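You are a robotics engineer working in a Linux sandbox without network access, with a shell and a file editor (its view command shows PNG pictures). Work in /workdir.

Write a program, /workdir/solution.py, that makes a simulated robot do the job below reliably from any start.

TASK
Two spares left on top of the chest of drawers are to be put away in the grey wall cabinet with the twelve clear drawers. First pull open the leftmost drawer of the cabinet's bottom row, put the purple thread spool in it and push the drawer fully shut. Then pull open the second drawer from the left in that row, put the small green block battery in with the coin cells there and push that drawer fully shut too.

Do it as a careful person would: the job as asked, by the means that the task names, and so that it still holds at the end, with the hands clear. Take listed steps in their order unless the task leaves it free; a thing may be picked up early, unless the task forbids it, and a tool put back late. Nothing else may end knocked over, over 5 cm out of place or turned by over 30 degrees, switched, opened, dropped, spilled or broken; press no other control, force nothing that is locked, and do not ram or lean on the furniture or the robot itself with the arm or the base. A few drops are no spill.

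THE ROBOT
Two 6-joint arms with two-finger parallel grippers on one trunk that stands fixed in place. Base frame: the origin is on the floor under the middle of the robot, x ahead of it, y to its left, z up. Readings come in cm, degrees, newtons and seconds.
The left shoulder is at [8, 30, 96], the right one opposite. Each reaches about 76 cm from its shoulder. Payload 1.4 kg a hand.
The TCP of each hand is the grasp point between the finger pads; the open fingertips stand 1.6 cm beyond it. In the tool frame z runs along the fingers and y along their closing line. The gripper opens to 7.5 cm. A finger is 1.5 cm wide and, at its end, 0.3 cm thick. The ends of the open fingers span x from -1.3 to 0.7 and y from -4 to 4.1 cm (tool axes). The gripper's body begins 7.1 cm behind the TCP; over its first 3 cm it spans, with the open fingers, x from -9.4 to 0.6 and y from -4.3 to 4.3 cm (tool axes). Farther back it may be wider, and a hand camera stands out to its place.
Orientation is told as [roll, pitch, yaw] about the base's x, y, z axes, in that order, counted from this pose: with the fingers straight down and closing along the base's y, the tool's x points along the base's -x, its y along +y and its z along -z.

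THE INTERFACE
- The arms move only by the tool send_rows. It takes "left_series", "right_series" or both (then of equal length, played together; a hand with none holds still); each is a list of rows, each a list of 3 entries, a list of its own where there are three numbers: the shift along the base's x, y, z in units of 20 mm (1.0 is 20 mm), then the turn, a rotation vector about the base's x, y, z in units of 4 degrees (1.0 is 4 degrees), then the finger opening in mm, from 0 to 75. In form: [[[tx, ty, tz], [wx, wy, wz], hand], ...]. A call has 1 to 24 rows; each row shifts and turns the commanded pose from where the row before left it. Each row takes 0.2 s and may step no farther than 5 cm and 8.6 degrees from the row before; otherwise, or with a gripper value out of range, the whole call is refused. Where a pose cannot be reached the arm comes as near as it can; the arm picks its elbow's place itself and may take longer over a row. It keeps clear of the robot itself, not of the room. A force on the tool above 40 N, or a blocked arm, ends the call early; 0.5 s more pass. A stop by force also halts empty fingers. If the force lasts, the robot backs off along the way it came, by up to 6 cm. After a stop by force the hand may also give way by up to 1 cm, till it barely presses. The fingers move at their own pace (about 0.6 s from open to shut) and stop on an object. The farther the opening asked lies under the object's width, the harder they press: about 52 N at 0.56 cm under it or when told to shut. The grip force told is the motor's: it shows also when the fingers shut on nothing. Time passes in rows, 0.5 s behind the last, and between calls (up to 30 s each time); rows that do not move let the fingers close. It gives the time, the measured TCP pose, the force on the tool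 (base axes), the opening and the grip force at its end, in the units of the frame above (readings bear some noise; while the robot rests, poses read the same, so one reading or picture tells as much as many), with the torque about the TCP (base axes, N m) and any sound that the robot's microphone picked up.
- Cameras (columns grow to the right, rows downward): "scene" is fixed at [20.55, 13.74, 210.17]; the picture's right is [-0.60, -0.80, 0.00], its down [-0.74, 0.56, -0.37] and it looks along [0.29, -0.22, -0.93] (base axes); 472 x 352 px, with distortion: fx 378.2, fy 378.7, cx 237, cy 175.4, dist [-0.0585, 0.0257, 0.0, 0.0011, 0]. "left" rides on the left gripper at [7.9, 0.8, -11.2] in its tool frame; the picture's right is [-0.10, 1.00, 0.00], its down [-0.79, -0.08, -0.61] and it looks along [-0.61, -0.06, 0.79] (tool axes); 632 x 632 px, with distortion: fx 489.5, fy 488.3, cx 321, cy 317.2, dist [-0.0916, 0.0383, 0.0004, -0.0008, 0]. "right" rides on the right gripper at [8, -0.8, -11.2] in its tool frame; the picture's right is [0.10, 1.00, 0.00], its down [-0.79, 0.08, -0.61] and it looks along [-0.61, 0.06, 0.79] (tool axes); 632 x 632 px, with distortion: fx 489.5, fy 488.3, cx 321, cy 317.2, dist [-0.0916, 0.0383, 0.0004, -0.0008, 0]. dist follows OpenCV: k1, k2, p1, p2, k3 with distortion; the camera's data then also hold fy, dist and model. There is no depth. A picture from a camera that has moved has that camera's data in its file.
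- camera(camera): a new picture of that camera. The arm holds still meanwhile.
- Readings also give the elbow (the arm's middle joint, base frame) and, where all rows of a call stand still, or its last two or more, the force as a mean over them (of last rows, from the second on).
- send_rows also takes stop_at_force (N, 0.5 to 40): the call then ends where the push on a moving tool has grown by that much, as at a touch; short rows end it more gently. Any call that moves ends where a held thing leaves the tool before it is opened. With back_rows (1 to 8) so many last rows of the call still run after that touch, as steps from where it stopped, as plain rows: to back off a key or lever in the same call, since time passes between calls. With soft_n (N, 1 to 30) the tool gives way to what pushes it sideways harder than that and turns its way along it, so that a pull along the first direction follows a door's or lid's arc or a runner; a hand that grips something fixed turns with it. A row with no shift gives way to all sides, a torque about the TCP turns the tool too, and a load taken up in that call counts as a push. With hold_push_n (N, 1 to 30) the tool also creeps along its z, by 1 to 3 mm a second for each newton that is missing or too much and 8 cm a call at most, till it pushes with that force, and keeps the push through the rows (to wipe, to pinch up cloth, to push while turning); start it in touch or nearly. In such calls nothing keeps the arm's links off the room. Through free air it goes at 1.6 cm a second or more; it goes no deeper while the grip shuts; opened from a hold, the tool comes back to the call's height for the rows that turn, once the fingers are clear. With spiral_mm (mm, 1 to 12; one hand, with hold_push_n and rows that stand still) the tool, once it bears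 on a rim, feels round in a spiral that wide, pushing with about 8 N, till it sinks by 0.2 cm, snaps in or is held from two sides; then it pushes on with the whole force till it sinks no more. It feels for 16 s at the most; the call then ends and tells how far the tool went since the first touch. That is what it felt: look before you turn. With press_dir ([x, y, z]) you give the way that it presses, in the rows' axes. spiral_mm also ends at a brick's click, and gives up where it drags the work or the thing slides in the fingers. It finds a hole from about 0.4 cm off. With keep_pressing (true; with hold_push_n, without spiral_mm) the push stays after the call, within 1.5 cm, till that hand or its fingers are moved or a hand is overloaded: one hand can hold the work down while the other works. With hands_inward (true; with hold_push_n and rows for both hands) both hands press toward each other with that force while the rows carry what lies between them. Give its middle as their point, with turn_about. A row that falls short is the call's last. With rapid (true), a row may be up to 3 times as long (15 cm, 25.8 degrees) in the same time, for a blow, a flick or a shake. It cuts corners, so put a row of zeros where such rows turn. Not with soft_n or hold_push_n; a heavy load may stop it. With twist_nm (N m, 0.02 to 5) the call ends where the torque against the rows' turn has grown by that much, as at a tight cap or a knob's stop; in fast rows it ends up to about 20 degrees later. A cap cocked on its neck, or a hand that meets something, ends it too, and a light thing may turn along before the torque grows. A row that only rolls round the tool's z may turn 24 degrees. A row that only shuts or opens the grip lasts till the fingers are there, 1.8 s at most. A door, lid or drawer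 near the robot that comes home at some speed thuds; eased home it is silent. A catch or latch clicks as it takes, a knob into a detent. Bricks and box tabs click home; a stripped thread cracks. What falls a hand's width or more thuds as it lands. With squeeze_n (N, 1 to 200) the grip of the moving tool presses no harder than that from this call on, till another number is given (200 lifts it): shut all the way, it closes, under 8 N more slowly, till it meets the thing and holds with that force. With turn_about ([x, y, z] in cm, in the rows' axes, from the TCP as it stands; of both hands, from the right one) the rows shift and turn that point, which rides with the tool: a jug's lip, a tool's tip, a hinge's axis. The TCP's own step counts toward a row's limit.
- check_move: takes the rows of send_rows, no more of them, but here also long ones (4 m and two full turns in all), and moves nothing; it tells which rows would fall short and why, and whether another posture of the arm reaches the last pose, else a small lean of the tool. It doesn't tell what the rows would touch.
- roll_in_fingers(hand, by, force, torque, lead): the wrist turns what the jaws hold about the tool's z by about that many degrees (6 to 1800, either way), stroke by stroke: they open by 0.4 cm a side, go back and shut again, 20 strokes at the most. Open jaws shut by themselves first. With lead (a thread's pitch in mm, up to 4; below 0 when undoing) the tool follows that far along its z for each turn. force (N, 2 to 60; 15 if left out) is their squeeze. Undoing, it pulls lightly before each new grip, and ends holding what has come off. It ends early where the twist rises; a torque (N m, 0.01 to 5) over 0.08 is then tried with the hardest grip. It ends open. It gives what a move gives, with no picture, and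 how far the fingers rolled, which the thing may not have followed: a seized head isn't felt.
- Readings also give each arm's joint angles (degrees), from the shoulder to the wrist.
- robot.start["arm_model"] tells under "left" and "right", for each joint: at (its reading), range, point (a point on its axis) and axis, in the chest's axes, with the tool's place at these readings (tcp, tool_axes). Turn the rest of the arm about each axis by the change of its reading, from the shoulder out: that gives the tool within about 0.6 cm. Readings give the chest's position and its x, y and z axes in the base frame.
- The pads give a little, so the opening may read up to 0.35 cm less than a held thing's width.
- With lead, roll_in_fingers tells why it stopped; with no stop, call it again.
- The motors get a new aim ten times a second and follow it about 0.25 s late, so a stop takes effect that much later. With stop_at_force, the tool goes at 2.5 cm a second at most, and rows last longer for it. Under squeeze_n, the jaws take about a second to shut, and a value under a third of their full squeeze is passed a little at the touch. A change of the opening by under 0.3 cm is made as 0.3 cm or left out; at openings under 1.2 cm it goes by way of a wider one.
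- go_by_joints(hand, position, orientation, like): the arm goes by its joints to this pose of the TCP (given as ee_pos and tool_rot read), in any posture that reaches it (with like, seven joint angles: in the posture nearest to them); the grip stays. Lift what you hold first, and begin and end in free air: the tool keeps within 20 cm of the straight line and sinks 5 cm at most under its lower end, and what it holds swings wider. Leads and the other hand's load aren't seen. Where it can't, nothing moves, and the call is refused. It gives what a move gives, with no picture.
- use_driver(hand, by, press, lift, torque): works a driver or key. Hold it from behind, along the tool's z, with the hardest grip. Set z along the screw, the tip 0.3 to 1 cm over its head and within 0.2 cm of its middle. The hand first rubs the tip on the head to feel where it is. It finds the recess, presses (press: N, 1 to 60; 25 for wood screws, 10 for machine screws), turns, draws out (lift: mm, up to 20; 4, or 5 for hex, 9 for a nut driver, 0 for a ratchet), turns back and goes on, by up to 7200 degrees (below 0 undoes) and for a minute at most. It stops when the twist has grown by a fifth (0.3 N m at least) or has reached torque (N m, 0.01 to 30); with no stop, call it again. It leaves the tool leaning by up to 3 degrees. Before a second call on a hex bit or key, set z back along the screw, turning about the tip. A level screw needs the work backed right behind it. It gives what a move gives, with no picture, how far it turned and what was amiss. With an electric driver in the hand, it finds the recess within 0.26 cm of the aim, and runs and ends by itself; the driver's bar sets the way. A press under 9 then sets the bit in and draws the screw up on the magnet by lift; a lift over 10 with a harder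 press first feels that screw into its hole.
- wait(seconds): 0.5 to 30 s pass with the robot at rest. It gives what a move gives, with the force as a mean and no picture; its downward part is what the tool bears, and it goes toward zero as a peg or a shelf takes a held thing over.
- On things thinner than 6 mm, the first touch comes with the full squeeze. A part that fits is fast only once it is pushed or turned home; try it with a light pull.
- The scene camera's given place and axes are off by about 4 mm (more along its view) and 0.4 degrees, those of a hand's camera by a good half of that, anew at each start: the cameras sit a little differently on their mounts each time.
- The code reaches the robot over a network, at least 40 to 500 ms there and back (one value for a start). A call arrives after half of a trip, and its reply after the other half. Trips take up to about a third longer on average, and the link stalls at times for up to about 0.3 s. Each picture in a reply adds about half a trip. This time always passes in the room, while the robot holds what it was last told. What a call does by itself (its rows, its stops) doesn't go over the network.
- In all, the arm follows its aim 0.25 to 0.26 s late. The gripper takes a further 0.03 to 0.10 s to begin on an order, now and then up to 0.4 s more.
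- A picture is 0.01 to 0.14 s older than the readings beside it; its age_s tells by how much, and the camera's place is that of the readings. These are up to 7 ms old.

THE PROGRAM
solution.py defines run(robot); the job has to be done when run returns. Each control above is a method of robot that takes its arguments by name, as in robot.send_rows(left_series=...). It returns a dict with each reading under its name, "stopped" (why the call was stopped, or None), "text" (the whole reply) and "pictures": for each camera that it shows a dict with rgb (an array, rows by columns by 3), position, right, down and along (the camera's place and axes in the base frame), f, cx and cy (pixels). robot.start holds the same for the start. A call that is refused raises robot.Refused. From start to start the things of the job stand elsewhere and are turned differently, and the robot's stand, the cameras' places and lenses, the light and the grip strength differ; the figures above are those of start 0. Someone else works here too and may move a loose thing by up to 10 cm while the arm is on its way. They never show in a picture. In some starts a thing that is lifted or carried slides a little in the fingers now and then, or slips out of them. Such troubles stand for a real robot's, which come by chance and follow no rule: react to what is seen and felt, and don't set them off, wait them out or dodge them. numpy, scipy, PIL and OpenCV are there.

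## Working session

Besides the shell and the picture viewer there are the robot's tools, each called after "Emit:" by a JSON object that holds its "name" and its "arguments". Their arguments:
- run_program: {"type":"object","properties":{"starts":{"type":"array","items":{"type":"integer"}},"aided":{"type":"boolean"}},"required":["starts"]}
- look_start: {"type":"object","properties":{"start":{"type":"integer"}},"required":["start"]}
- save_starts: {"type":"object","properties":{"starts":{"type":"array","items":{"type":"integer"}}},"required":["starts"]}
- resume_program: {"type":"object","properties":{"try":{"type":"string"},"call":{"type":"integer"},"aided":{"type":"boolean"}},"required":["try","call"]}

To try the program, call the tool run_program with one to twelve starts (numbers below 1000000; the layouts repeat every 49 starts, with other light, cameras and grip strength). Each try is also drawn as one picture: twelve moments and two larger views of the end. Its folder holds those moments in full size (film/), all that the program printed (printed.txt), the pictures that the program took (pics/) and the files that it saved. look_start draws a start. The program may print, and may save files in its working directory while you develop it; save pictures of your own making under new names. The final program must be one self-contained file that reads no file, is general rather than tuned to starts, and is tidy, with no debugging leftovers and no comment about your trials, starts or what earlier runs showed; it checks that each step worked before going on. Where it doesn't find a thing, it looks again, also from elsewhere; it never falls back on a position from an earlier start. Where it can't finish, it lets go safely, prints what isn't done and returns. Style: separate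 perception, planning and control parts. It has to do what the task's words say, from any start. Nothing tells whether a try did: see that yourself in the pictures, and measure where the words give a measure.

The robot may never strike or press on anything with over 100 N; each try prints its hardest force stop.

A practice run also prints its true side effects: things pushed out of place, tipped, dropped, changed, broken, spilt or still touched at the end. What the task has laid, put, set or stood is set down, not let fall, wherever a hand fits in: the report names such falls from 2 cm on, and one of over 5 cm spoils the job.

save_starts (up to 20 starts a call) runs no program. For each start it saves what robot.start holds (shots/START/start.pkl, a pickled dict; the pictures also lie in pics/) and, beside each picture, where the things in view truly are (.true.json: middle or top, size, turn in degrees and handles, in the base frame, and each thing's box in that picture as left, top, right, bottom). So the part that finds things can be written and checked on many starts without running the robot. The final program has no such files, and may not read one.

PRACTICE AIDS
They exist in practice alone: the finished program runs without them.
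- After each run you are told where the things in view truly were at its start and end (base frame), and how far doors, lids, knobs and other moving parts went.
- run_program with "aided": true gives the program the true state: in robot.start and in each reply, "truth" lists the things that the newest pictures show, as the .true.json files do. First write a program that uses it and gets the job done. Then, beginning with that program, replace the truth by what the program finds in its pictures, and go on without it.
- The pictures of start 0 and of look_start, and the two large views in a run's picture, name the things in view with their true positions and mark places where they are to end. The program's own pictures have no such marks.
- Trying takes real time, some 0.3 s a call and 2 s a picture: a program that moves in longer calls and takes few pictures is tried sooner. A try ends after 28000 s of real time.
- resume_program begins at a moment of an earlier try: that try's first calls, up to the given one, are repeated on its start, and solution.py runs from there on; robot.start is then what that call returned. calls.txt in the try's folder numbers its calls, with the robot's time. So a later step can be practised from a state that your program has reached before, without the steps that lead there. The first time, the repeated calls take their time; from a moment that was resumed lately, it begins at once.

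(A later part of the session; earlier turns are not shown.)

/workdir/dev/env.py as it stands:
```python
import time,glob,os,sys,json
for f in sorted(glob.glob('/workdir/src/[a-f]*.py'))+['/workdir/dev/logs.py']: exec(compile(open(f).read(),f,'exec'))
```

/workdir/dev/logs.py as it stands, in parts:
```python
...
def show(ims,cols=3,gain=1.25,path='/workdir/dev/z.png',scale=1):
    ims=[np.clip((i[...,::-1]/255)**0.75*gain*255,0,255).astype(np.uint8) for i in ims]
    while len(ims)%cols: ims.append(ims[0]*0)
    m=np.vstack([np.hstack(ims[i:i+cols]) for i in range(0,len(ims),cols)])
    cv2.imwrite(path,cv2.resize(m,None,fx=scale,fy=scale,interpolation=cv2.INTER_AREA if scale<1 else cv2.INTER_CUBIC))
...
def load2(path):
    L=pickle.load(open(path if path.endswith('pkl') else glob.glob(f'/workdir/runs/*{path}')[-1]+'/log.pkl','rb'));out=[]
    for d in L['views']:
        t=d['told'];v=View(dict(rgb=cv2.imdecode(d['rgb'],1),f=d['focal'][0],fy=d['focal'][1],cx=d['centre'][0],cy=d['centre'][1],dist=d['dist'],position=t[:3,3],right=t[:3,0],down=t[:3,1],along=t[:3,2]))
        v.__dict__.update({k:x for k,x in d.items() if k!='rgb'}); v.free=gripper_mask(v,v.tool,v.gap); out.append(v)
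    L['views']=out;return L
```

View /workdir/dev/z.png

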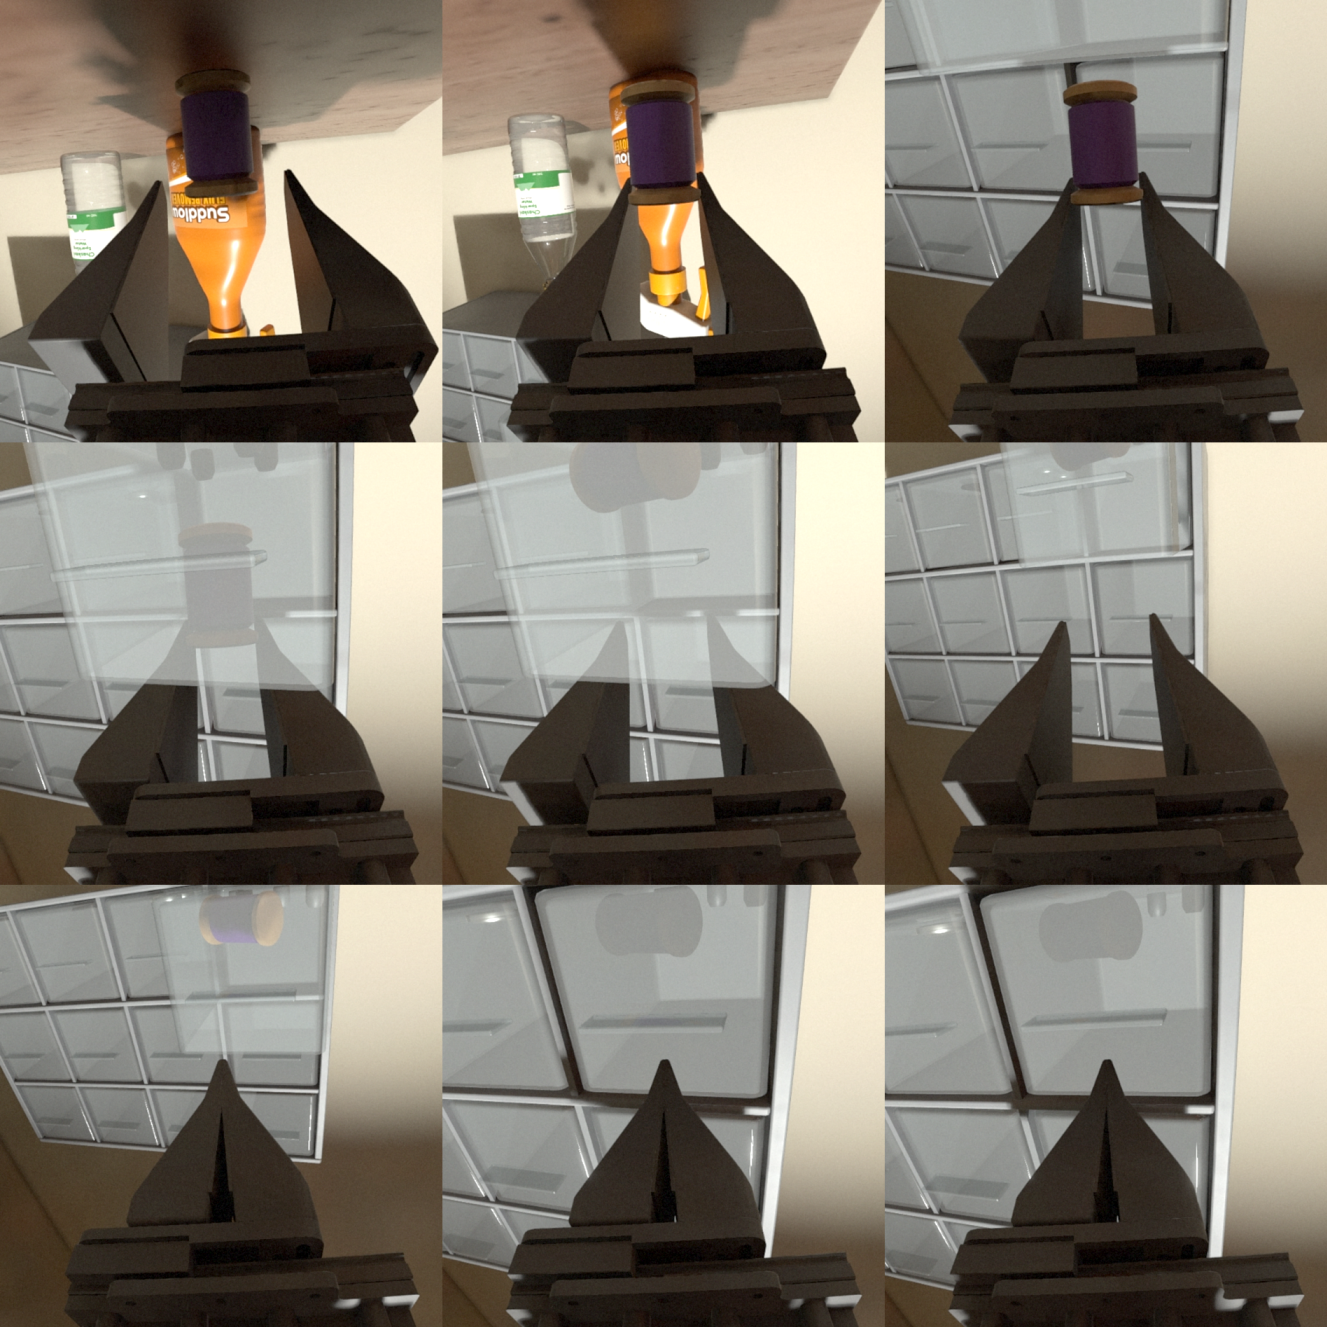

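Emit:
{"name": "run_program", "arguments": {"starts": [4,6,11,13,14,33], "aided": true}}

```text
start 4: the program crashed; ended at 146 s after 93 calls; force stops 1, the hardest at 40 N; side effects: block battery is still touched; picture: runs/010_start4/film.png
truly, at the start (base frame, cm): bottom left parts cabinet drawer middle [67.3, -3.4, 117.0], slid to 0.0 (shut 0.0, open 12.5); thread spool middle [37.1, 15.6, 88.1], turned -40.0 degrees; bottom second parts cabinet drawer middle [67.3, -13.1, 117.0], slid to 0.0 (shut 0.0, open 12.5); block battery middle [35.4, -9.8, 88.4], turned 6.0 degrees; bottom second parts cabinet drawer inside top [67.4, -13.1, 114.2], turned -90.0 degrees; used battery box middle [40.8, -26.2, 90.0], turned -84.0 degrees; steel parts dish middle [48.8, -47.2, 88.1], turned -90.0 degrees; top chest drawer middle [46.4, -18.0, 69.1], slid to 0.0 (shut 0.0, open 34.3); water bottle middle [60.8, -10.0, 96.6], turned -90.0 degrees; measuring jug middle [58.0, 52.0, 82.2], turned 30.0 degrees; flux remover bottle trigger middle [54.8, 9.9, 104.0], turned to -0.0 degrees (shut 0.0, open 20.0); flux remover bottle middle [55.8, 7.0, 97.2], turned -70.0 degrees; lid middle [60.8, -10.0, 107.0], turned -90.0 degrees; sensor cover middle [67.5, -32.6, 114.3], turned 0.0 degrees; sensor cover middle [67.5, -22.9, 114.3], turned 0.0 degrees; bottom right parts cabinet drawer middle [67.3, -32.5, 117.0], slid to 0.0 (shut 0.0, open 12.5)
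truly, at the end (base frame, cm): bottom left parts cabinet drawer middle [67.3, -3.4, 117.0], slid to -0.0 (shut 0.0, open 12.5); thread spool middle [69.8, -6.0, 115.6], turned 87.0 degrees; bottom left parts cabinet drawer inside top [67.5, -3.4, 114.2], turned -90.0 degrees; bottom second parts cabinet drawer middle [54.8, -13.1, 117.0], slid to 12.47 (shut 0.0, open 12.5); block battery middle [33.4, -10.3, 92.9], turned 9.0 degrees; used battery box middle [40.8, -26.2, 90.0], turned -84.0 degrees; new coin cell middle [52.0, -13.4, 114.4], turned -90.0 degrees; water bottle middle [60.8, -10.0, 96.6], turned -90.0 degrees; flux remover bottle middle [55.8, 7.0, 97.2], turned -70.0 degrees; new coin cell middle [56.1, -13.3, 114.4], turned -60.0 degrees; lid middle [60.8, -10.0, 107.0], turned -90.0 degrees; top chest drawer middle [46.4, -18.0, 69.1], slid to 0.0 (shut 0.0, open 34.3); flux remover bottle trigger middle [54.8, 9.9, 104.0], turned to -0.0 degrees (shut 0.0, open 20.0); ultrasonic bath lid middle [14.8, 56.0, 85.1], turned to -0.0 degrees (shut 0.0, open 105.0); valve cap middle [65.0, -1.6, 114.8], turned -93.0 degrees; steel parts dish middle [48.8, -47.2, 88.1], turned -90.0 degrees
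truly, parts that move: bottom left parts cabinet drawer slides from 0 (shut) to 125 (open) mm: 0 at the start, 0 to 124.8 on the way, -0 at the end; bottom second parts cabinet drawer slides from 0 (shut) to 125 (open) mm: 0 at the start, 0 to 124.8 on the way, 124.7 at the end; top chest drawer slides from 0 (shut) to 343 (open) mm: 0 at the start, 0 to 0 on the way, 0 at the end; flux remover bottle trigger turns from 0 (shut) to 20 (open) degrees: -0 at the start, -0 to -0 on the way, -0 at the end; bottom right parts cabinet drawer slides from 0 (shut) to 125 (open) mm: 0 at the start, 0 to 0 on the way, 0 at the end; bottom third parts cabinet drawer slides from 0 (shut) to 125 (open) mm: 0 at the start, 0 to 0 on the way, 0 at the end; middle third parts cabinet drawer slides from 0 (shut) to 125 (open) mm: 0 at the start, 0 to 0 on the way, 0 at the end; middle right parts cabinet drawer slides from 0 (shut) to 125 (open) mm: 0 at the start, 0 to 0 on the way, 0 at the end
14]
  fit 0.74 [37.03 16.77 88.84] [ 1.47  2.23 -1.54]
  fit 0.69 [37.24 16.78 88.87] [ 0.22 -0.02  0.03]
hold 2.69 0.79 [2.08 0.   1.31] [-0.53 -7.7   0.66  0.04  0.21 -0.46]
hold 2.69 0.82 [2.05 0.02 1.38] [-0.1   0.83  0.1  -0.03  0.02  0.07]
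release 3.22575592412738 20.0 0.0
  lack [-0.06  0.12 -0.27  0.15  0.02 -0.03] [-5.7 -5.2 -6.9]
  lack [-0.06  0.12 -0.27  0.15  0.02 -0.03] [-5.7 -5.2 -6.9]
hold 2.69 0.0 [2.05 0.02 1.38] [-0.    0.01  0.   -0.01 -0.   -0.  ]
  !! call 66 ["right joints allow a turn about the tool's z of: [110.0, -110.0]", 'heard: click', 'stops so far: 1, the hardest at 40 N']
shut lacking 0.13902942132918877 [-15.   -7.7  -6.3]
grasp 30 9.678324735269044 1.7637881097659536 0.33496867889340254
  fit 0.85 [35.31 -8.65 88.32] [ 5.51  1.05 -3.33]
  fit 0.96 [35.84 -8.78 88.26] [ 3.22  0.38 -1.44]
  fit 0.93 [35.77 -8.75 88.23] [-0.01  0.01  0.02]
hold 1.68 0.94 [ 2.19 -0.03  1.46] [ 0.3  -1.03 -0.53 -0.07  0.08 -0.09]
calls 93 robot time 145.7 cpu 8.7
Traceback (most recent call last):
  File "solution.py", line 1350, in run
    try: _run(SPY)
         ~~~~^^^^^
  File "solution.py", line 1313, in run
    job.put_away(BATTERY, 1, 6.5)
    ~~~~~~~~~~~~^^^^^^^^^^^^^^^^^
  File "solution.py", line 1300, in put_away
    self.put_in(arm, shape, column, held, behind)
    ~~~~~~~~~~~^^^^^^^^^^^^^^^^^^^^^^^^^^^^^^^^^^
  File "solution.py", line 1272, in put_in
    self.travel(arm, plan().way_in()[0], held, 2.0)
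                     ~~~~^^
  File "solution.py", line 1271, in <lambda>
    plan = lambda: Release(arm.kin, self.layout.drawer(column), shape, held, arm.gap, behind)
                   ~~~~~~~^^^^^^^^^^^^^^^^^^^^^^^^^^^^^^^^^^^^^^^^^^^^^^^^^^^^^^^^^^^^^^^^^^^
  File "solution.py", line 902, in __init__
    tool, fall = self.lowest(dip, heading, behind)
                 ~~~~~~~~~~~^^^^^^^^^^^^^^^^^^^^^^
  File "solution.py", line 919, in lowest
    z = RIM - underside[over_rim, 2].min()
              ~~~~~~~~~~~~~~~~~~~~~~~~~~^^
ValueError: zero-size array to reduction operation minimum which has no identity

start 6: the program ran to its end; ended at 238 s after 141 calls; force stops 0; side effects: none; picture: runs/010_start6/film.png
truly, at the start (base frame, cm): bottom left parts cabinet drawer middle [72.3, 1.6, 117.0], slid to 0.0 (shut 0.0, open 12.5); thread spool middle [46.4, 17.6, 88.1], turned -125.0 degrees; bottom second parts cabinet drawer middle [72.3, -8.1, 117.0], slid to 0.0 (shut 0.0, open 12.5); block battery middle [49.3, -5.5, 88.4], turned 18.0 degrees; steel parts dish middle [48.8, -40.0, 88.1], turned -89.0 degrees; used battery box middle [40.8, -19.0, 90.0], turned -84.0 degrees; flux remover bottle middle [60.8, 12.0, 97.2], turned -70.0 degrees; flux remover bottle trigger middle [59.8, 14.9, 104.0], turned to -0.0 degrees (shut 0.0, open 20.0); measuring jug middle [63.0, 57.0, 82.2], turned 30.0 degrees; top chest drawer middle [51.4, -13.0, 69.1], slid to 0.0 (shut 0.0, open 34.3); ultrasonic bath lid middle [19.8, 61.0, 85.1], turned to -0.0 degrees (shut 0.0, open 105.0); ultrasonic bath cord middle [33.7, 65.0, 76.6]; ultrasonic bath middle [18.0, 61.0, 79.8], turned -90.0 degrees; water bottle middle [65.8, -5.0, 96.6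], turned -90.0 degrees; sensor cover middle [72.5, -27.6, 114.3], turned 0.0 degrees
truly, at the end (base frame, cm): bottom left parts cabinet drawer middle [72.3, 1.6, 117.0], slid to -0.0 (shut 0.0, open 12.5); thread spool middle [77.2, 2.4, 115.6], turned -126.0 degrees; bottom left parts cabinet drawer inside top [72.5, 1.6, 114.2], turned -90.0 degrees; bottom second parts cabinet drawer middle [72.3, -8.1, 117.0], slid to -0.0 (shut 0.0, open 12.5); block battery middle [71.0, -8.6, 116.6], turned -13.0 degrees; used battery box middle [40.6, -19.3, 90.0], turned -83.0 degrees; steel parts dish middle [48.8, -40.0, 88.1], turned -89.0 degrees; flux remover bottle trigger middle [59.8, 14.9, 104.0], turned to -0.0 degrees (shut 0.0, open 20.0); ultrasonic bath lid middle [19.8, 61.0, 85.1], turned to -0.0 degrees (shut 0.0, open 105.0); flux remover bottle middle [60.8, 12.0, 97.2], turned -70.0 degrees; ultrasonic bath middle [18.0, 61.0, 79.8], turned -90.0 degrees
truly, parts that move: bottom left parts cabinet drawer slides from 0 (shut) to 125 (open) mm: 0 at the start, 0 to 124.8 on the way, -0 at the end; bottom second parts cabinet drawer slides from 0 (shut) to 125 (open) mm: 0 at the start, 0 to 124.8 on the way, -0 at the end; flux remover bottle trigger turns from 0 (shut) to 20 (open) degrees: -0 at the start, -0 to -0 on the way, -0 at the end; top chest drawer slides from 0 (shut) to 343 (open) mm: 0 at the start, 0 to 0 on the way, 0 at the end; ultrasonic bath lid turns from 0 (shut) to 105 (open) degrees: -0 at the start, -0 to -0 on the way, -0 at the end; bottom right parts cabinet drawer slides from 0 (shut) to 125 (open) mm: 0 at the start, 0 to 0 on the way, 0 at the end; bottom third parts cabinet drawer slides from 0 (shut) to 125 (open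) mm: 0 at the start, 0 to 0 on the way, 0 at the end; middle left parts cabinet drawer slides from 0 (shut) to 125 (open) mm: 0 at the start, 0 to 0 on the way, 0 at the end
grasp 30 -17.99002702609335 2.8177212398623213 0.0
  fit 0.64 [46.06 17.07 88.04] [ 5.46 -1.45 -3.21]
  fit 0.72 [46.13 17.18 87.99] [ 2.41 -0.81 -1.62]
  fit 0.6 [46.17 17.1  88.11] [ 0.08 -0.12  0.25]
  fit 0.65 [46.07 17.21 88.12] [-0.13  0.09  0.1 ]
hold 2.7 0.77 [ 2.05 -0.01  1.3 ] [ 0.06 -5.57 -0.08 -0.09 -0.07 -0.2 ]
hold 2.7 0.78 [ 2.06 -0.03  1.13] [-0.17 -1.59  0.18  0.01 -0.02 -0.17]
release 3.534937801656086 18.0 -15.94727395980355
  lack [-0.44 -0.09 -0.48 -0.04 -0.16 -0.06] [-4.9  3.1 -4.5]
  lack [-0.44 -0.09 -0.48 -0.04 -0.16 -0.06] [-4.9  3.1 -4.5]
hold 2.7 0.0 [ 2.06 -0.03  1.13] [-0.  0. -0.  0.  0. -0.]
  !! call 71 ["left joints allow a turn about the tool's z of: [110.0, -110.0]", 'heard: click']
shut lacking 0.23226120002104295 [-11.2   4.8  -3.8]
shut lacking 0.180424787624138 [-10.    2.6  -0.7]
shut lacking 0.15949531109786658 [-7.4  0.6  6.4]
shut lacking 0.11448323185517789 [-9.3  0.4  5.5]
grasp 54 23.262061766302452 1.7624879260087571 9.93075953405323
  fit 0.7 [48.72 -5.4  88.03] [ 3.53  1.81 -5.06]
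  fit 0.68 [48.67 -5.54 88.15] [ 1.48  0.51 -2.53]
  fit 0.72 [49.88 -4.84 87.05] [ 1.23  0.77 -1.05]
  fit 0.75 [48.41 -5.43 88.1 ] [-1.58 -0.8   0.66]
hold 1.66 0.87 [1.42 0.04 2.25] [-0.72 -5.5  -0.36 -0.16 -0.06 -0.25]
hold 1.66 0.87 [1.38 0.01 2.48] [-0.67 -2.64  0.77 -0.04 -0.03  0.23]
release 2.5903718794294073 21.0 6.274856807367545
  lack [ 0.32 -0.39  0.29  0.07  0.12  0.04] [-7.7 -3.7 -6.7]
  lack [ 0.32 -0.39  0.29  0.07  0.12  0.04] [-7.7 -3.7 -6.7]
hold 1.66 0.07 [1.39 0.02 2.52] [0.4  1.32 0.03 0.01 0.01 0.04]
  !! call 138 ["right joints allow a turn about the tool's z of: [110.0, -110.0]", 'heard: click']
shut lacking 0.14059860610508562 [-12.3  -3.7  -4.4]
calls 141 robot time 238.1 cpu 12.0

start 11: the program ran to its end; ended at 203 s after 132 calls; force stops 0; side effects: none; picture: runs/010_start11/film.png
truly, at the start (base frame, cm): bottom left parts cabinet drawer middle [72.3, 11.6, 117.0], slid to 0.0 (shut 0.0, open 12.5); thread spool middle [50.0, 8.9, 88.1], turned 11.0 degrees; bottom second parts cabinet drawer middle [72.3, 1.9, 117.0], slid to 0.0 (shut 0.0, open 12.5); block battery middle [39.6, 3.7, 88.4], turned 105.0 degrees; steel parts dish middle [50.3, -30.4, 88.1], turned -81.0 degrees; used battery box middle [42.1, -9.0, 90.0], turned -84.0 degrees; flux remover bottle middle [60.8, 22.0, 97.2], turned -70.0 degrees; flux remover bottle trigger middle [59.8, 24.9, 104.0], turned to -0.0 degrees (shut 0.0, open 20.0); top chest drawer middle [51.4, -3.0, 69.1], slid to 0.0 (shut 0.0, open 34.3); water bottle middle [65.8, 5.0, 96.6], turned -90.0 degrees; lid middle [65.8, 5.0, 107.0], turned -90.0 degrees
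truly, at the end (base frame, cm): bottom left parts cabinet drawer middle [72.3, 11.6, 117.0], slid to 0.02 (shut 0.0, open 12.5); thread spool middle [69.3, 11.8, 116.3], turned 43.0 degrees; bottom second parts cabinet drawer middle [72.3, 1.9, 117.0], slid to -0.0 (shut 0.0, open 12.5); block battery middle [69.6, 3.6, 115.0], turned -88.0 degrees; bottom second parts cabinet drawer inside top [72.5, 1.9, 114.2], turned -90.0 degrees; steel parts dish middle [50.3, -30.4, 88.1], turned -81.0 degrees; flux remover bottle trigger middle [59.8, 24.9, 104.0], turned to -0.0 degrees (shut 0.0, open 20.0); used battery box middle [42.1, -9.0, 90.0], turned -84.0 degrees; flux remover bottle middle [60.8, 22.0, 97.2], turned -70.0 degrees
truly, parts that move: bottom left parts cabinet drawer slides from 0 (shut) to 125 (open) mm: 0 at the start, 0 to 124.8 on the way, 0.2 at the end; bottom second parts cabinet drawer slides from 0 (shut) to 125 (open) mm: 0 at the start, 0 to 124.8 on the way, -0 at the end; flux remover bottle trigger turns from 0 (shut) to 20 (open) degrees: -0 at the start, -0 to -0 on the way, -0 at the end; top chest drawer slides from 0 (shut) to 343 (open) mm: 0 at the start, 0 to 0 on the way, 0 at the end; bottom right parts cabinet drawer slides from 0 (shut) to 125 (open) mm: 0 at the start, 0 to 0 on the way, 0 at the end; bottom third parts cabinet drawer slides from 0 (shut) to 125 (open) mm: 0 at the start, 0 to 0 on the way, 0 at the end; middle right parts cabinet drawer slides from 0 (shut) to 125 (open) mm: 0 at the start, 0 to 0 on the way, 0 at the end; middle left parts cabinet drawer slides from 0 (shut) to 125 (open) mm: 0 at the start, 0 to 0 on the way, 0 at the end
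grasp 30 -25.437634899208074 2.865178182217768 0.0
  fit 0.76 [50.54  8.57 88.18] [ 5.91 -2.69 -3.12]
  fit 0.7 [50.47  8.7  88.26] [ 2.32 -1.13 -1.41]
  fit 0.53 [50.47  8.57 88.34] [ 0.03 -0.14  0.2 ]
  fit 0.52 [50.41  8.6  88.36] [-0.05  0.05  0.11]
hold 2.69 0.8 [ 2.14 -0.07  1.39] [ 0.48 -1.56 -0.6   0.08 -0.15 -0.2 ]
hold 2.69 0.74 [ 2.15 -0.06  1.29] [ 0.33 -0.88 -0.41  0.    0.01 -0.1 ]
release 3.0931409073463105 23.0 0.0
  lack [-0.15 -0.12 -0.12 -0.11 -0.22  0.18] [-1.8  1.2 -3.2]
  lack [ 0.17  0.21  0.01 -0.41  0.21  0.3 ] [ 2.2 -0.9  4. ]
hold 2.69 0.0 [ 2.15 -0.06  1.29] [-0. -0. -0. -0.  0. -0.]
  !! call 74 ["left joints allow a turn about the tool's z of: [120.0, -110.0]", 'heard: click']
shut lacking 0.22576976279584116 [-13.    2.5  -4.6]
shut lacking 0.19580936517771352 [-12.8   3.3  -0.5]
shut lacking 0.15614061722147352 [-18.4   3.8  -1. ]
shut lacking 0.13584228185548616 [-21.    4.5  -2.4]
grasp 30 287.3221564863922 1.82127451744635 0.5919293305626526
  fit 0.75 [39.72  3.47 88.13] [ 1.53 -5.84 -3.59]
  fit 0.55 [39.76  3.08 88.18] [ 0.92 -2.79 -1.38]
  fit 0.55 [39.89  3.35 88.27] [ 0.01  0.35 -0.11]
  fit 0.55 [39.94  3.37 88.26] [0.   0.04 0.07]
hold 1.67 0.44 [ 1.81 -0.22  1.76] [-1.37  0.3   2.86 -0.09 -0.29  0.12]
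hold 1.67 0.86 [ 1.87 -0.05  1.6 ] [-1.    2.05 -4.53  0.06  0.17 -0.16]
release 3.3495864068335224 12.0 -7.749628259588213
  lack [ 0.05 -0.1   0.43  0.03 -0.01 -0.03] [-5.6  3.7 -4.7]
  lack [ 0.05 -0.1   0.43  0.03 -0.01 -0.03] [-5.6  3.7 -4.7]
hold 1.67 0.06 [ 1.95 -0.    1.51] [ 2.74 -0.39  1.09  0.08  0.05 -0.09]
  !! call 129 ["left joints allow a turn about the tool's z of: [120.0, -110.0]", 'heard: click']
shut lacking -0.271357173233021 [-10.8   3.6  -3.8]
calls 132 robot time 203.2 cpu 11.2

start 13: the program crashed; ended at 166 s after 102 calls; force stops 0; side effects: block battery is still touched; picture: runs/010_start13/film.png
truly, at the start (base frame, cm): bottom left parts cabinet drawer middle [72.3, -3.4, 117.0], slid to 0.0 (shut 0.0, open 12.5); thread spool middle [44.6, -2.3, 88.1], turned -112.0 degrees; bottom second parts cabinet drawer middle [72.3, -13.1, 117.0], slid to 0.0 (shut 0.0, open 12.5); block battery middle [49.5, -11.5, 88.4], turned -108.0 degrees; used battery box middle [42.7, -24.0, 90.0], turned -84.0 degrees; steel parts dish middle [50.7, -45.0, 88.1], turned -90.0 degrees; top chest drawer middle [51.4, -18.0, 69.1], slid to 0.0 (shut 0.0, open 34.3); water bottle middle [65.8, -10.0, 96.6], turned -90.0 degrees; lid middle [65.8, -10.0, 107.0], turned -90.0 degrees; measuring jug middle [63.0, 52.0, 82.2], turned 30.0 degrees; flux remover bottle trigger middle [59.8, 9.9, 104.0], turned to -0.0 degrees (shut 0.0, open 20.0); flux remover bottle middle [60.8, 7.0, 97.2], turned -70.0 degrees; ultrasonic bath lid middle [19.8, 56.0, 85.1], turned to -0.0 degrees (shut 0.0, open 105.0); ultrasonic bath cord middle [33.7, 60.0, 76.6]; sensor cover middle [72.5, -32.6, 114.3], turned 0.0 degrees; ultrasonic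 bath middle [18.0, 56.0, 79.8], turned -90.0 degrees
truly, at the end (base frame, cm): bottom left parts cabinet drawer middle [72.3, -3.4, 117.0], slid to -0.0 (shut 0.0, open 12.5); thread spool middle [75.1, -3.7, 115.6], turned -109.0 degrees; bottom second parts cabinet drawer middle [59.8, -13.1, 117.0], slid to 12.48 (shut 0.0, open 12.5); block battery middle [47.5, -11.1, 92.9], turned -110.0 degrees; bottom second parts cabinet drawer inside top [60.0, -13.1, 114.2], turned -90.0 degrees; used battery box middle [42.7, -24.0, 90.0], turned -84.0 degrees; water bottle middle [65.8, -10.0, 96.6], turned -90.0 degrees; new coin cell middle [57.0, -13.4, 114.4], turned -90.0 degrees; flux remover bottle middle [60.8, 7.0, 97.2], turned -70.0 degrees; new coin cell middle [61.1, -13.3, 114.4], turned -60.0 degrees; flux remover bottle trigger middle [59.8, 9.9, 104.0], turned to -0.0 degrees (shut 0.0, open 20.0); top chest drawer middle [51.4, -18.0, 69.1], slid to 0.0 (shut 0.0, open 34.3); valve cap middle [73.3, -5.8, 114.8], turned -87.0 degrees; valve cap middle [73.7, -4.8, 114.8], turned -86.0 degrees; sensor cover middle [72.5, -22.9, 114.3], turned 0.0 degrees; valve cap middle [74.5, -1.1, 114.8], turned -43.0 degrees
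truly, parts that move: bottom left parts cabinet drawer slides from 0 (shut) to 125 (open) mm: 0 at the start, 0 to 124.8 on the way, -0 at the end; bottom second parts cabinet drawer slides from 0 (shut) to 125 (open) mm: 0 at the start, 0 to 124.8 on the way, 124.8 at the end; top chest drawer slides from 0 (shut) to 343 (open) mm: 0 at the start, 0 to 0 on the way, 0 at the end; flux remover bottle trigger turns from 0 (shut) to 20 (open) degrees: -0 at the start, -0 to -0 on the way, -0 at the end; ultrasonic bath lid turns from 0 (shut) to 105 (open) degrees: -0 at the start, -0 to -0 on the way, -0 at the end; bottom right parts cabinet drawer slides from 0 (shut) to 125 (open) mm: 0 at the start, 0 to 0 on the way, 0 at the end; bottom third parts cabinet drawer slides from 0 (shut) to 125 (open) mm: 0 at the start, 0 to 0 on the way, 0 at the end; middle right parts cabinet drawer slides from 0 (shut) to 125 (open) mm: 0 at the start, 0 to 0 on the way, 0 at the end
[45.14 -1.33 88.45] [-0.11 -0.18  0.08]
hold 2.68 0.8 [2.24 0.06 1.28] [ 0.37 -1.83 -0.43  0.08  0.11 -0.21]
hold 2.68 0.78 [2.13 0.03 1.23] [ 0.3  -3.72 -0.37 -0.11 -0.03 -0.05]
release 3.4534457761195783 17.0 7.452086312119076
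  lack [ 0.1   0.27  0.24 -0.06 -0.01  0.09] [2.8 3.  3.2]
  lack [ 0.1   0.27  0.24 -0.06 -0.01  0.09] [2.8 3.  3.2]
hold 2.68 0.0 [2.13 0.03 1.23] [-0.  0. -0.  0.  0.  0.]
  !! call 68 ["right joints allow a turn about the tool's z of: [110.0, -110.0]", 'heard: click']
shut lacking 0.17372938031449026 [-11.8  -4.1  -4.3]
shut lacking 0.15498840749766646 [-7.  -1.6  2.1]
shut lacking 0.11848443079066275 [-10.9  -2.2   3.1]
grasp 30 339.28214891251497 2.680301609378081 1.0435577255890889
  fit 0.7 [ 49.73 -10.69  88.08] [ 5.24 -2.3  -3.33]
  fit 0.89 [ 49.88 -10.91  88.06] [ 2.67 -0.83 -1.33]
  fit 0.91 [ 49.85 -10.92  88.12] [-0.19  0.14  0.13]
hold 2.58 0.96 [2.03 0.06 1.35] [-0.39 -1.55  0.43 -0.02 -0.07 -0.  ]
calls 102 robot time 166.2 cpu 10.5
Traceback (most recent call last):
  File "solution.py", line 1350, in run
    try: _run(SPY)
         ~~~~^^^^^
  File "solution.py", line 1313, in run
    job.put_away(BATTERY, 1, 6.5)
    ~~~~~~~~~~~~^^^^^^^^^^^^^^^^^
  File "solution.py", line 1300, in put_away
    self.put_in(arm, shape, column, held, behind)
    ~~~~~~~~~~~^^^^^^^^^^^^^^^^^^^^^^^^^^^^^^^^^^
  File "solution.py", line 1272, in put_in
    self.travel(arm, plan().way_in()[0], held, 2.0)
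                     ~~~~^^
  File "solution.py", line 1271, in <lambda>
    plan = lambda: Release(arm.kin, self.layout.drawer(column), shape, held, arm.gap, behind)
                   ~~~~~~~^^^^^^^^^^^^^^^^^^^^^^^^^^^^^^^^^^^^^^^^^^^^^^^^^^^^^^^^^^^^^^^^^^^
  File "solution.py", line 902, in __init__
    tool, fall = self.lowest(dip, heading, behind)
                 ~~~~~~~~~~~^^^^^^^^^^^^^^^^^^^^^^
  File "solution.py", line 919, in lowest
    z = RIM - underside[over_rim, 2].min()
              ~~~~~~~~~~~~~~~~~~~~~~~~~~^^
ValueError: zero-size array to reduction operation minimum which has no identity

start 14: the program crashed; ended at 120 s after 73 calls; force stops 0; side effects: cabinet drawer1 is still touched; picture: runs/010_start14/film.png
truly, at the start (base frame, cm): bottom left parts cabinet drawer middle [67.3, -3.4, 117.0], slid to 0.0 (shut 0.0, open 12.5); thread spool middle [44.4, 12.4, 88.1], turned -78.0 degrees; bottom second parts cabinet drawer middle [67.3, -13.1, 117.0], slid to 0.0 (shut 0.0, open 12.5); block battery middle [38.9, -9.8, 88.4], turned 15.0 degrees; used battery box middle [35.4, -24.0, 90.0], turned -84.0 degrees; steel parts dish middle [43.4, -45.0, 88.1], turned -90.0 degrees; top chest drawer middle [46.4, -18.0, 69.1], slid to 0.0 (shut 0.0, open 34.3); water bottle middle [60.8, -10.0, 96.6], turned -90.0 degrees; measuring jug middle [58.0, 52.0, 82.2], turned 30.0 degrees; flux remover bottle trigger middle [54.8, 9.9, 104.0], turned to -0.0 degrees (shut 0.0, open 20.0); flux remover bottle middle [55.8, 7.0, 97.2], turned -70.0 degrees; lid middle [60.8, -10.0, 107.0], turned -90.0 degrees; bottom right parts cabinet drawer middle [67.3, -32.5, 117.0], slid to 0.0 (shut 0.0, open 12.5); bottom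 third parts cabinet drawer middle [67.3, -22.8, 117.0], slid to 0.0 (shut 0.0, open 12.5); middle right parts cabinet drawer middle [67.3, -32.5, 126.7], slid to 0.0 (shut 0.0, open 12.5); middle third parts cabinet drawer middle [67.3, -22.8, 126.7], slid to 0.0 (shut 0.0, open 12.5)
truly, at the end (base frame, cm): bottom left parts cabinet drawer middle [54.8, -3.4, 117.0], slid to 12.48 (shut 0.0, open 12.5); thread spool middle [50.4, -3.5, 116.3], turned -126.0 degrees; bottom left parts cabinet drawer inside top [55.0, -3.4, 114.2], turned -90.0 degrees; bottom second parts cabinet drawer middle [67.3, -13.1, 117.0], slid to 0.0 (shut 0.0, open 12.5); block battery middle [38.9, -9.8, 88.4], turned 15.0 degrees; valve cap middle [52.0, -5.0, 114.8], turned -90.0 degrees; valve cap middle [52.0, -2.0, 114.8], turned -90.0 degrees; valve cap middle [55.5, -4.9, 114.8], turned -90.0 degrees; valve cap middle [55.5, -1.9, 114.8], turned -90.0 degrees; middle left parts cabinet drawer middle [67.3, -3.4, 126.7], slid to 0.0 (shut 0.0, open 12.5); new coin cell middle [64.4, -13.4, 114.4], turned -90.0 degrees; lid middle [60.8, -10.0, 107.0], turned -90.0 degrees; middle second parts cabinet drawer middle [67.3, -13.1, 126.7], slid to 0.0 (shut 0.0, open 12.5); top left parts cabinet drawer middle [67.3, -3.4, 136.4], slid to 0.0 (shut 0.0, open 12.5); new coin cell middle [68.6, -13.3, 114.4], turned -60.0 degrees; flux remover bottle trigger middle [54.8, 9.9, 104.0], turned to -0.0 degrees (shut 0.0, open 20.0)
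truly, parts that move: bottom left parts cabinet drawer slides from 0 (shut) to 125 (open) mm: 0 at the start, 0 to 124.8 on the way, 124.8 at the end; bottom second parts cabinet drawer slides from 0 (shut) to 125 (open) mm: 0 at the start, 0 to 0 on the way, 0 at the end; top chest drawer slides from 0 (shut) to 343 (open) mm: 0 at the start, 0 to 0 on the way, 0 at the end; flux remover bottle trigger turns from 0 (shut) to 20 (open) degrees: -0 at the start, -0 to -0 on the way, -0 at the end; bottom right parts cabinet drawer slides from 0 (shut) to 125 (open) mm: 0 at the start, 0 to 0 on the way, 0 at the end; bottom third parts cabinet drawer slides from 0 (shut) to 125 (open) mm: 0 at the start, 0 to 0 on the way, 0 at the end; middle right parts cabinet drawer slides from 0 (shut) to 125 (open) mm: 0 at the start, 0 to 0 on the way, 0 at the end; middle third parts cabinet drawer slides from 0 (shut) to 125 (open) mm: 0 at the start, 0 to 0 on the way, 0 at the end
grasp 30 47.76844767127199 2.851487720764469 0.0
  fit 0.58 [44.72 12.95 88.65] [ 3.79  4.4  -2.84]
  fit 0.66 [45.31 13.85 88.31] [ 2.36  2.94 -2.14]
  fit 0.67 [45.28 13.8  88.51] [-0.04 -0.04  0.3 ]
  fit 0.64 [45.29 13.83 88.51] [0.01 0.15 0.12]
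hold 2.6 0.66 [1.88 0.13 1.68] [ 0.43 -0.24 -0.72 -0.03  0.07 -0.  ]
hold 2.6 0.74 [ 1.8  -0.07  1.65] [ 0.35  0.43 -0.57 -0.08 -0.2  -0.03]
release 3.769736768093845 21.0 0.0
  lack [-0.66  1.02  0.33 -0.03  0.22 -0.76] [-4.9 -3.9 -3.8]
  lack [-0.17 -0.38 -0.08 -0.12 -0.19  0.3 ] [-1.6 -2.8 -4.2]
hold 2.6 0.0 [ 1.8  -0.07  1.65] [-0.01  0.    0.02  0.    0.   -0.  ]
calls 73 robot time 119.7 cpu 6.8
Traceback (most recent call last):
  File "solution.py", line 1350, in run
    try: _run(SPY)
         ~~~~^^^^^
  File "solution.py", line 1312, in run
    job.put_away(SPOOL, 0, 2.4)
    ~~~~~~~~~~~~^^^^^^^^^^^^^^^
  File "solution.py", line 1300, in put_away
    self.put_in(arm, shape, column, held, behind)
    ~~~~~~~~~~~^^^^^^^^^^^^^^^^^^^^^^^^^^^^^^^^^^
  File "solution.py", line 1289, in put_in
    arm.line(shifted(arm.tool @ pose([0, 0, -2.0]), 0.7 * UP), shifted(arm.tool @ pose([0, 0, -behind - 7]), 0.7 * UP), step=1.2)
    ~~~~~~~~^^^^^^^^^^^^^^^^^^^^^^^^^^^^^^^^^^^^^^^^^^^^^^^^^^^^^^^^^^^^^^^^^^^^^^^^^^^^^^^^^^^^^^^^^^^^^^^^^^^^^^^^^^^^^^^^^^^^^
  File "solution.py", line 1030, in line
    return self.swing([self.angles_for(T) for T in path], step, **options)
                       ~~~~~~~~~~~~~~~^^^
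  File "solution.py", line 987, in angles_for
    raise Trouble(f"a pose is out of the {self.name} arm's reach")
<run_path>.Trouble: a pose is out of the right arm's reach

start 33: the program crashed; ended at 97 s after 58 calls; force stops 0; side effects: thread spool is still touched; picture: runs/010_start33/film.png
truly, at the start (base frame, cm): bottom left parts cabinet drawer middle [67.3, -3.4, 117.0], slid to 0.0 (shut 0.0, open 12.5); thread spool middle [46.3, 6.8, 88.1], turned 71.0 degrees; bottom second parts cabinet drawer middle [67.3, -13.1, 117.0], slid to 0.0 (shut 0.0, open 12.5); block battery middle [36.3, -9.6, 88.4], turned -40.0 degrees; used battery box middle [35.5, -24.0, 90.0], turned -84.0 degrees; steel parts dish middle [43.5, -45.0, 88.1], turned -90.0 degrees; water bottle middle [60.8, -10.0, 96.6], turned -90.0 degrees; top chest drawer middle [46.4, -18.0, 69.1], slid to 0.0 (shut 0.0, open 34.3); measuring jug middle [58.0, 52.0, 82.2], turned 30.0 degrees; lid middle [60.8, -10.0, 107.0], turned -90.0 degrees; flux remover bottle trigger middle [54.8, 9.9, 104.0], turned to -0.0 degrees (shut 0.0, open 20.0); flux remover bottle middle [55.8, 7.0, 97.2], turned -70.0 degrees; bottom right parts cabinet drawer middle [67.3, -32.5, 117.0], slid to 0.0 (shut 0.0, open 12.5); bottom third parts cabinet drawer middle [67.3, -22.8, 117.0], slid to 0.0 (shut 0.0, open 12.5); middle right parts cabinet drawer middle [67.3, -32.5, 126.7], slid to 0.0 (shut 0.0, open 12.5); middle third parts cabinet drawer middle [67.3, -22.8, 126.7], slid to 0.0 (shut 0.0, open 12.5)
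truly, at the end (base frame, cm): bottom left parts cabinet drawer middle [54.8, -3.4, 117.0], slid to 12.48 (shut 0.0, open 12.5); thread spool middle [40.6, -3.6, 126.0], turned 33.0 degrees; bottom left parts cabinet drawer inside top [55.0, -3.4, 114.2], turned -90.0 degrees; bottom second parts cabinet drawer middle [67.3, -13.1, 117.0], slid to 0.0 (shut 0.0, open 12.5); block battery middle [36.3, -9.6, 88.4], turned -40.0 degrees; valve cap middle [52.0, -5.0, 114.8], turned -90.0 degrees; valve cap middle [52.0, -2.0, 114.8], turned -90.0 degrees; valve cap middle [55.5, -5.0, 114.8], turned -90.0 degrees; valve cap middle [55.5, -2.0, 114.8], turned -90.0 degrees; middle left parts cabinet drawer middle [67.3, -3.4, 126.7], slid to 0.0 (shut 0.0, open 12.5); top left parts cabinet drawer middle [67.3, -3.4, 136.4], slid to 0.0 (shut 0.0, open 12.5); middle second parts cabinet drawer middle [67.3, -13.1, 126.7], slid to 0.0 (shut 0.0, open 12.5); top second parts cabinet drawer middle [67.3, -13.1, 136.4], slid to 0.0 (shut 0.0, open 12.5); flux remover bottle trigger middle [54.8, 9.9, 104.0], turned to -0.0 degrees (shut 0.0, open 20.0); middle third parts cabinet drawer middle [67.3, -22.8, 126.7], slid to 0.0 (shut 0.0, open 12.5); top third parts cabinet drawer middle [67.3, -22.8, 136.4], slid to 0.0 (shut 0.0, open 12.5)
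truly, parts that move: bottom left parts cabinet drawer slides from 0 (shut) to 125 (open) mm: 0 at the start, 0 to 124.8 on the way, 124.8 at the end; bottom second parts cabinet drawer slides from 0 (shut) to 125 (open) mm: 0 at the start, 0 to 0 on the way, 0 at the end; top chest drawer slides from 0 (shut) to 343 (open) mm: 0 at the start, 0 to 0 on the way, 0 at the end; flux remover bottle trigger turns from 0 (shut) to 20 (open) degrees: -0 at the start, -0 to -0 on the way, -0 at the end; bottom right parts cabinet drawer slides from 0 (shut) to 125 (open) mm: 0 at the start, 0 to 0 on the way, 0 at the end; bottom third parts cabinet drawer slides from 0 (shut) to 125 (open) mm: 0 at the start, 0 to 0 on the way, 0 at the end; middle right parts cabinet drawer slides from 0 (shut) to 125 (open) mm: 0 at the start, 0 to 0 on the way, 0 at the end; middle third parts cabinet drawer slides from 0 (shut) to 125 (open) mm: 0 at the start, 0 to 0 on the way, 0 at the end
grasp 30 41.93842524099305 2.8478960732104 0.0
  fit 0.68 [47.34  7.13 88.37] [ 4.57  3.85 -2.85]
  fit 0.74 [47.49  7.17 88.41] [ 2.13  1.8  -1.59]
  fit 0.73 [47.52  7.27 88.57] [0.12 0.15 0.47]
  fit 0.77 [47.26  7.26 88.59] [-0.17  0.01  0.11]
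hold 2.68 0.84 [2.22 0.11 1.43] [-0.2  -0.7   0.27  0.12  0.02 -0.13]
hold 2.68 0.79 [2.   0.04 1.46] [ 0.29 -2.45 -0.25 -0.23 -0.08  0.03]
calls 58 robot time 96.0 cpu 7.2
Traceback (most recent call last):
  File "solution.py", line 1350, in run
    try: _run(SPY)
         ~~~~^^^^^
  File "solution.py", line 1312, in run
    job.put_away(SPOOL, 0, 2.4)
    ~~~~~~~~~~~~^^^^^^^^^^^^^^^
  File "solution.py", line 1300, in put_away
    self.put_in(arm, shape, column, held, behind)
    ~~~~~~~~~~~^^^^^^^^^^^^^^^^^^^^^^^^^^^^^^^^^^
  File "solution.py", line 1275, in put_in
    arm.line(*plan().way_in()[:2], step=1.0)
    ~~~~~~~~^^^^^^^^^^^^^^^^^^^^^^^^^^^^^^^^
  File "solution.py", line 1030, in line
    return self.swing([self.angles_for(T) for T in path], step, **options)
                       ~~~~~~~~~~~~~~~^^^
  File "solution.py", line 987, in angles_for
    raise Trouble(f"a pose is out of the {self.name} arm's reach")
<run_path>.Trouble: a pose is out of the right arm's reach
```

```bash
cd /workdir && cat > dev/v2.py <<'E'
exec(open('/workdir/dev/env.py').read())
ims=[]
for r in sys.argv[1:]:
    L=load2(r); V=L['views']
    k=[i for i,v in enumerate(V) if v.tag.startswith('put_in')][0]
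    sh=[i for i,v in enumerate(V) if 'shut_drawer' in v.tag and i>k][:2]
    ims+=[V[i].rgb[:400] for i in [k-1,k]+sh]
    for n,vi,tr in L['truth']:
        if vi in [k-1,k,k+1]+sh: print(r,vi,[(t['name'][:6],t.get('middle'),t.get('turn',t.get('turned'))) for t in tr if t['name'] in('thread spool','valve cap')])
show(ims,cols=4,scale=0.6)
print(tr[0])
E
python dev/v2.py 010_start4 010_start6 010_start13 010_start11; cat runs/010_start4/printed.txt | head -8
```

```text
010_start4 23 [('thread', None, None), ('valve ', None, None), ('valve ', None, None), ('valve ', None, None), ('valve ', None, None)]
010_start4 24 [('thread', None, None), ('valve ', None, None), ('valve ', None, None), ('valve ', None, None), ('valve ', None, None)]
010_start4 25 [('thread', None, None), ('valve ', None, None), ('valve ', None, None), ('valve ', None, None), ('valve ', None, None)]
010_start4 26 [('thread', None, None), ('valve ', None, None), ('valve ', None, None), ('valve ', None, None), ('valve ', None, None)]
010_start4 27 [('thread', None, None), ('valve ', None, None), ('valve ', None, None), ('valve ', None, None), ('valve ', None, None)]
010_start6 24 [('thread', None, None), ('valve ', None, None), ('valve ', None, None), ('valve ', None, None), ('valve ', None, None)]
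010_start6 25 [('thread', None, None), ('valve ', None, None), ('valve ', None, None), ('valve ', None, None), ('valve ', None, None)]
010_start6 26 [('thread', None, None), ('valve ', None, None), ('valve ', None, None), ('valve ', None, None), ('valve ', None, None)]
010_start6 27 [('thread', None, None), ('valve ', None, None), ('valve ', None, None), ('valve ', None, None), ('valve ', None, None)]
010_start6 28 [('thread', None, None), ('valve ', None, None), ('valve ', None, None), ('valve ', None, None), ('valve ', None, None)]
010_start13 23 [('thread', None, None), ('valve ', None, None), ('valve ', None, None), ('valve ', None, None), ('valve ', None, None)]
010_start13 24 [('thread', None, None), ('valve ', None, None), ('valve ', None, None), ('valve ', None, None), ('valve ', None, None)]
010_start13 25 [('thread', None, None), ('valve ', None, None), ('valve ', None, None), ('valve ', None, None), ('valve ', None, None)]
010_start13 26 [('thread', None, None), ('valve ', None, None), ('valve ', None, None), ('valve ', None, None), ('valve ', None, None)]
010_start13 27 [('thread', None, None), ('valve ', None, None), ('valve ', None, None), ('valve ', None, None), ('valve ', None, None)]
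010_start11 24 [('thread', None, None), ('valve ', None, None), ('valve ', None, None), ('valve ', None, None), ('valve ', None, None)]
010_start11 25 [('thread', None, None), ('valve ', None, None), ('valve ', None, None), ('valve ', None, None), ('valve ', None, None)]
010_start11 26 [('thread', None, None), ('valve ', None, None), ('valve ', None, None), ('valve ', None, None), ('valve ', None, None)]
010_start11 27 [('thread', None, None), ('valve ', None, None), ('valve ', None, None), ('valve ', None, None), ('valve ', None, None)]
010_start11 28 [('thread', None, None), ('valve ', None, None), ('valve ', None, None), ('valve ', None, None), ('valve ', None, None)]
{'name': 'bottom left parts cabinet drawer', 'centre': [72.3, 11.6, 117.0], 'handles': [[64.0, 11.6, 118.6]], 'moves': 'slides', 'axis': [-1.0, 0.0, 0.0], 'now': 0.02, 'shut_open': [0.0, 12.5]}
  !! call 4 ["right joints allow a turn about the tool's z of: [120.0, -120.0]", 'stops so far: 1, the hardest at 40 N', 'stopped in row 4 (right hand): the force on the tool passed its limit at 40 N (the readings are from after the stop); the commanded pose is now the measured one']
grasp 30 56.19373437453291 2.824626228253223 0.0
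  fit 0.71 [37.06 16.55 88.83] [ 3.38  5.1  -3.14]
  fit 0.74 [37.03 16.77 88.84] [ 1.47  2.23 -1.54]
  fit 0.69 [37.24 16.78 88.87] [ 0.22 -0.02  0.03]
hold 2.69 0.79 [2.08 0.   1.31] [-0.53 -7.7   0.66  0.04  0.21 -0.46]
hold 2.69 0.82 [2.05 0.02 1.38] [-0.1   0.83  0.1  -0.03  0.02  0.07]
release 3.22575592412738 20.0 0.0
```

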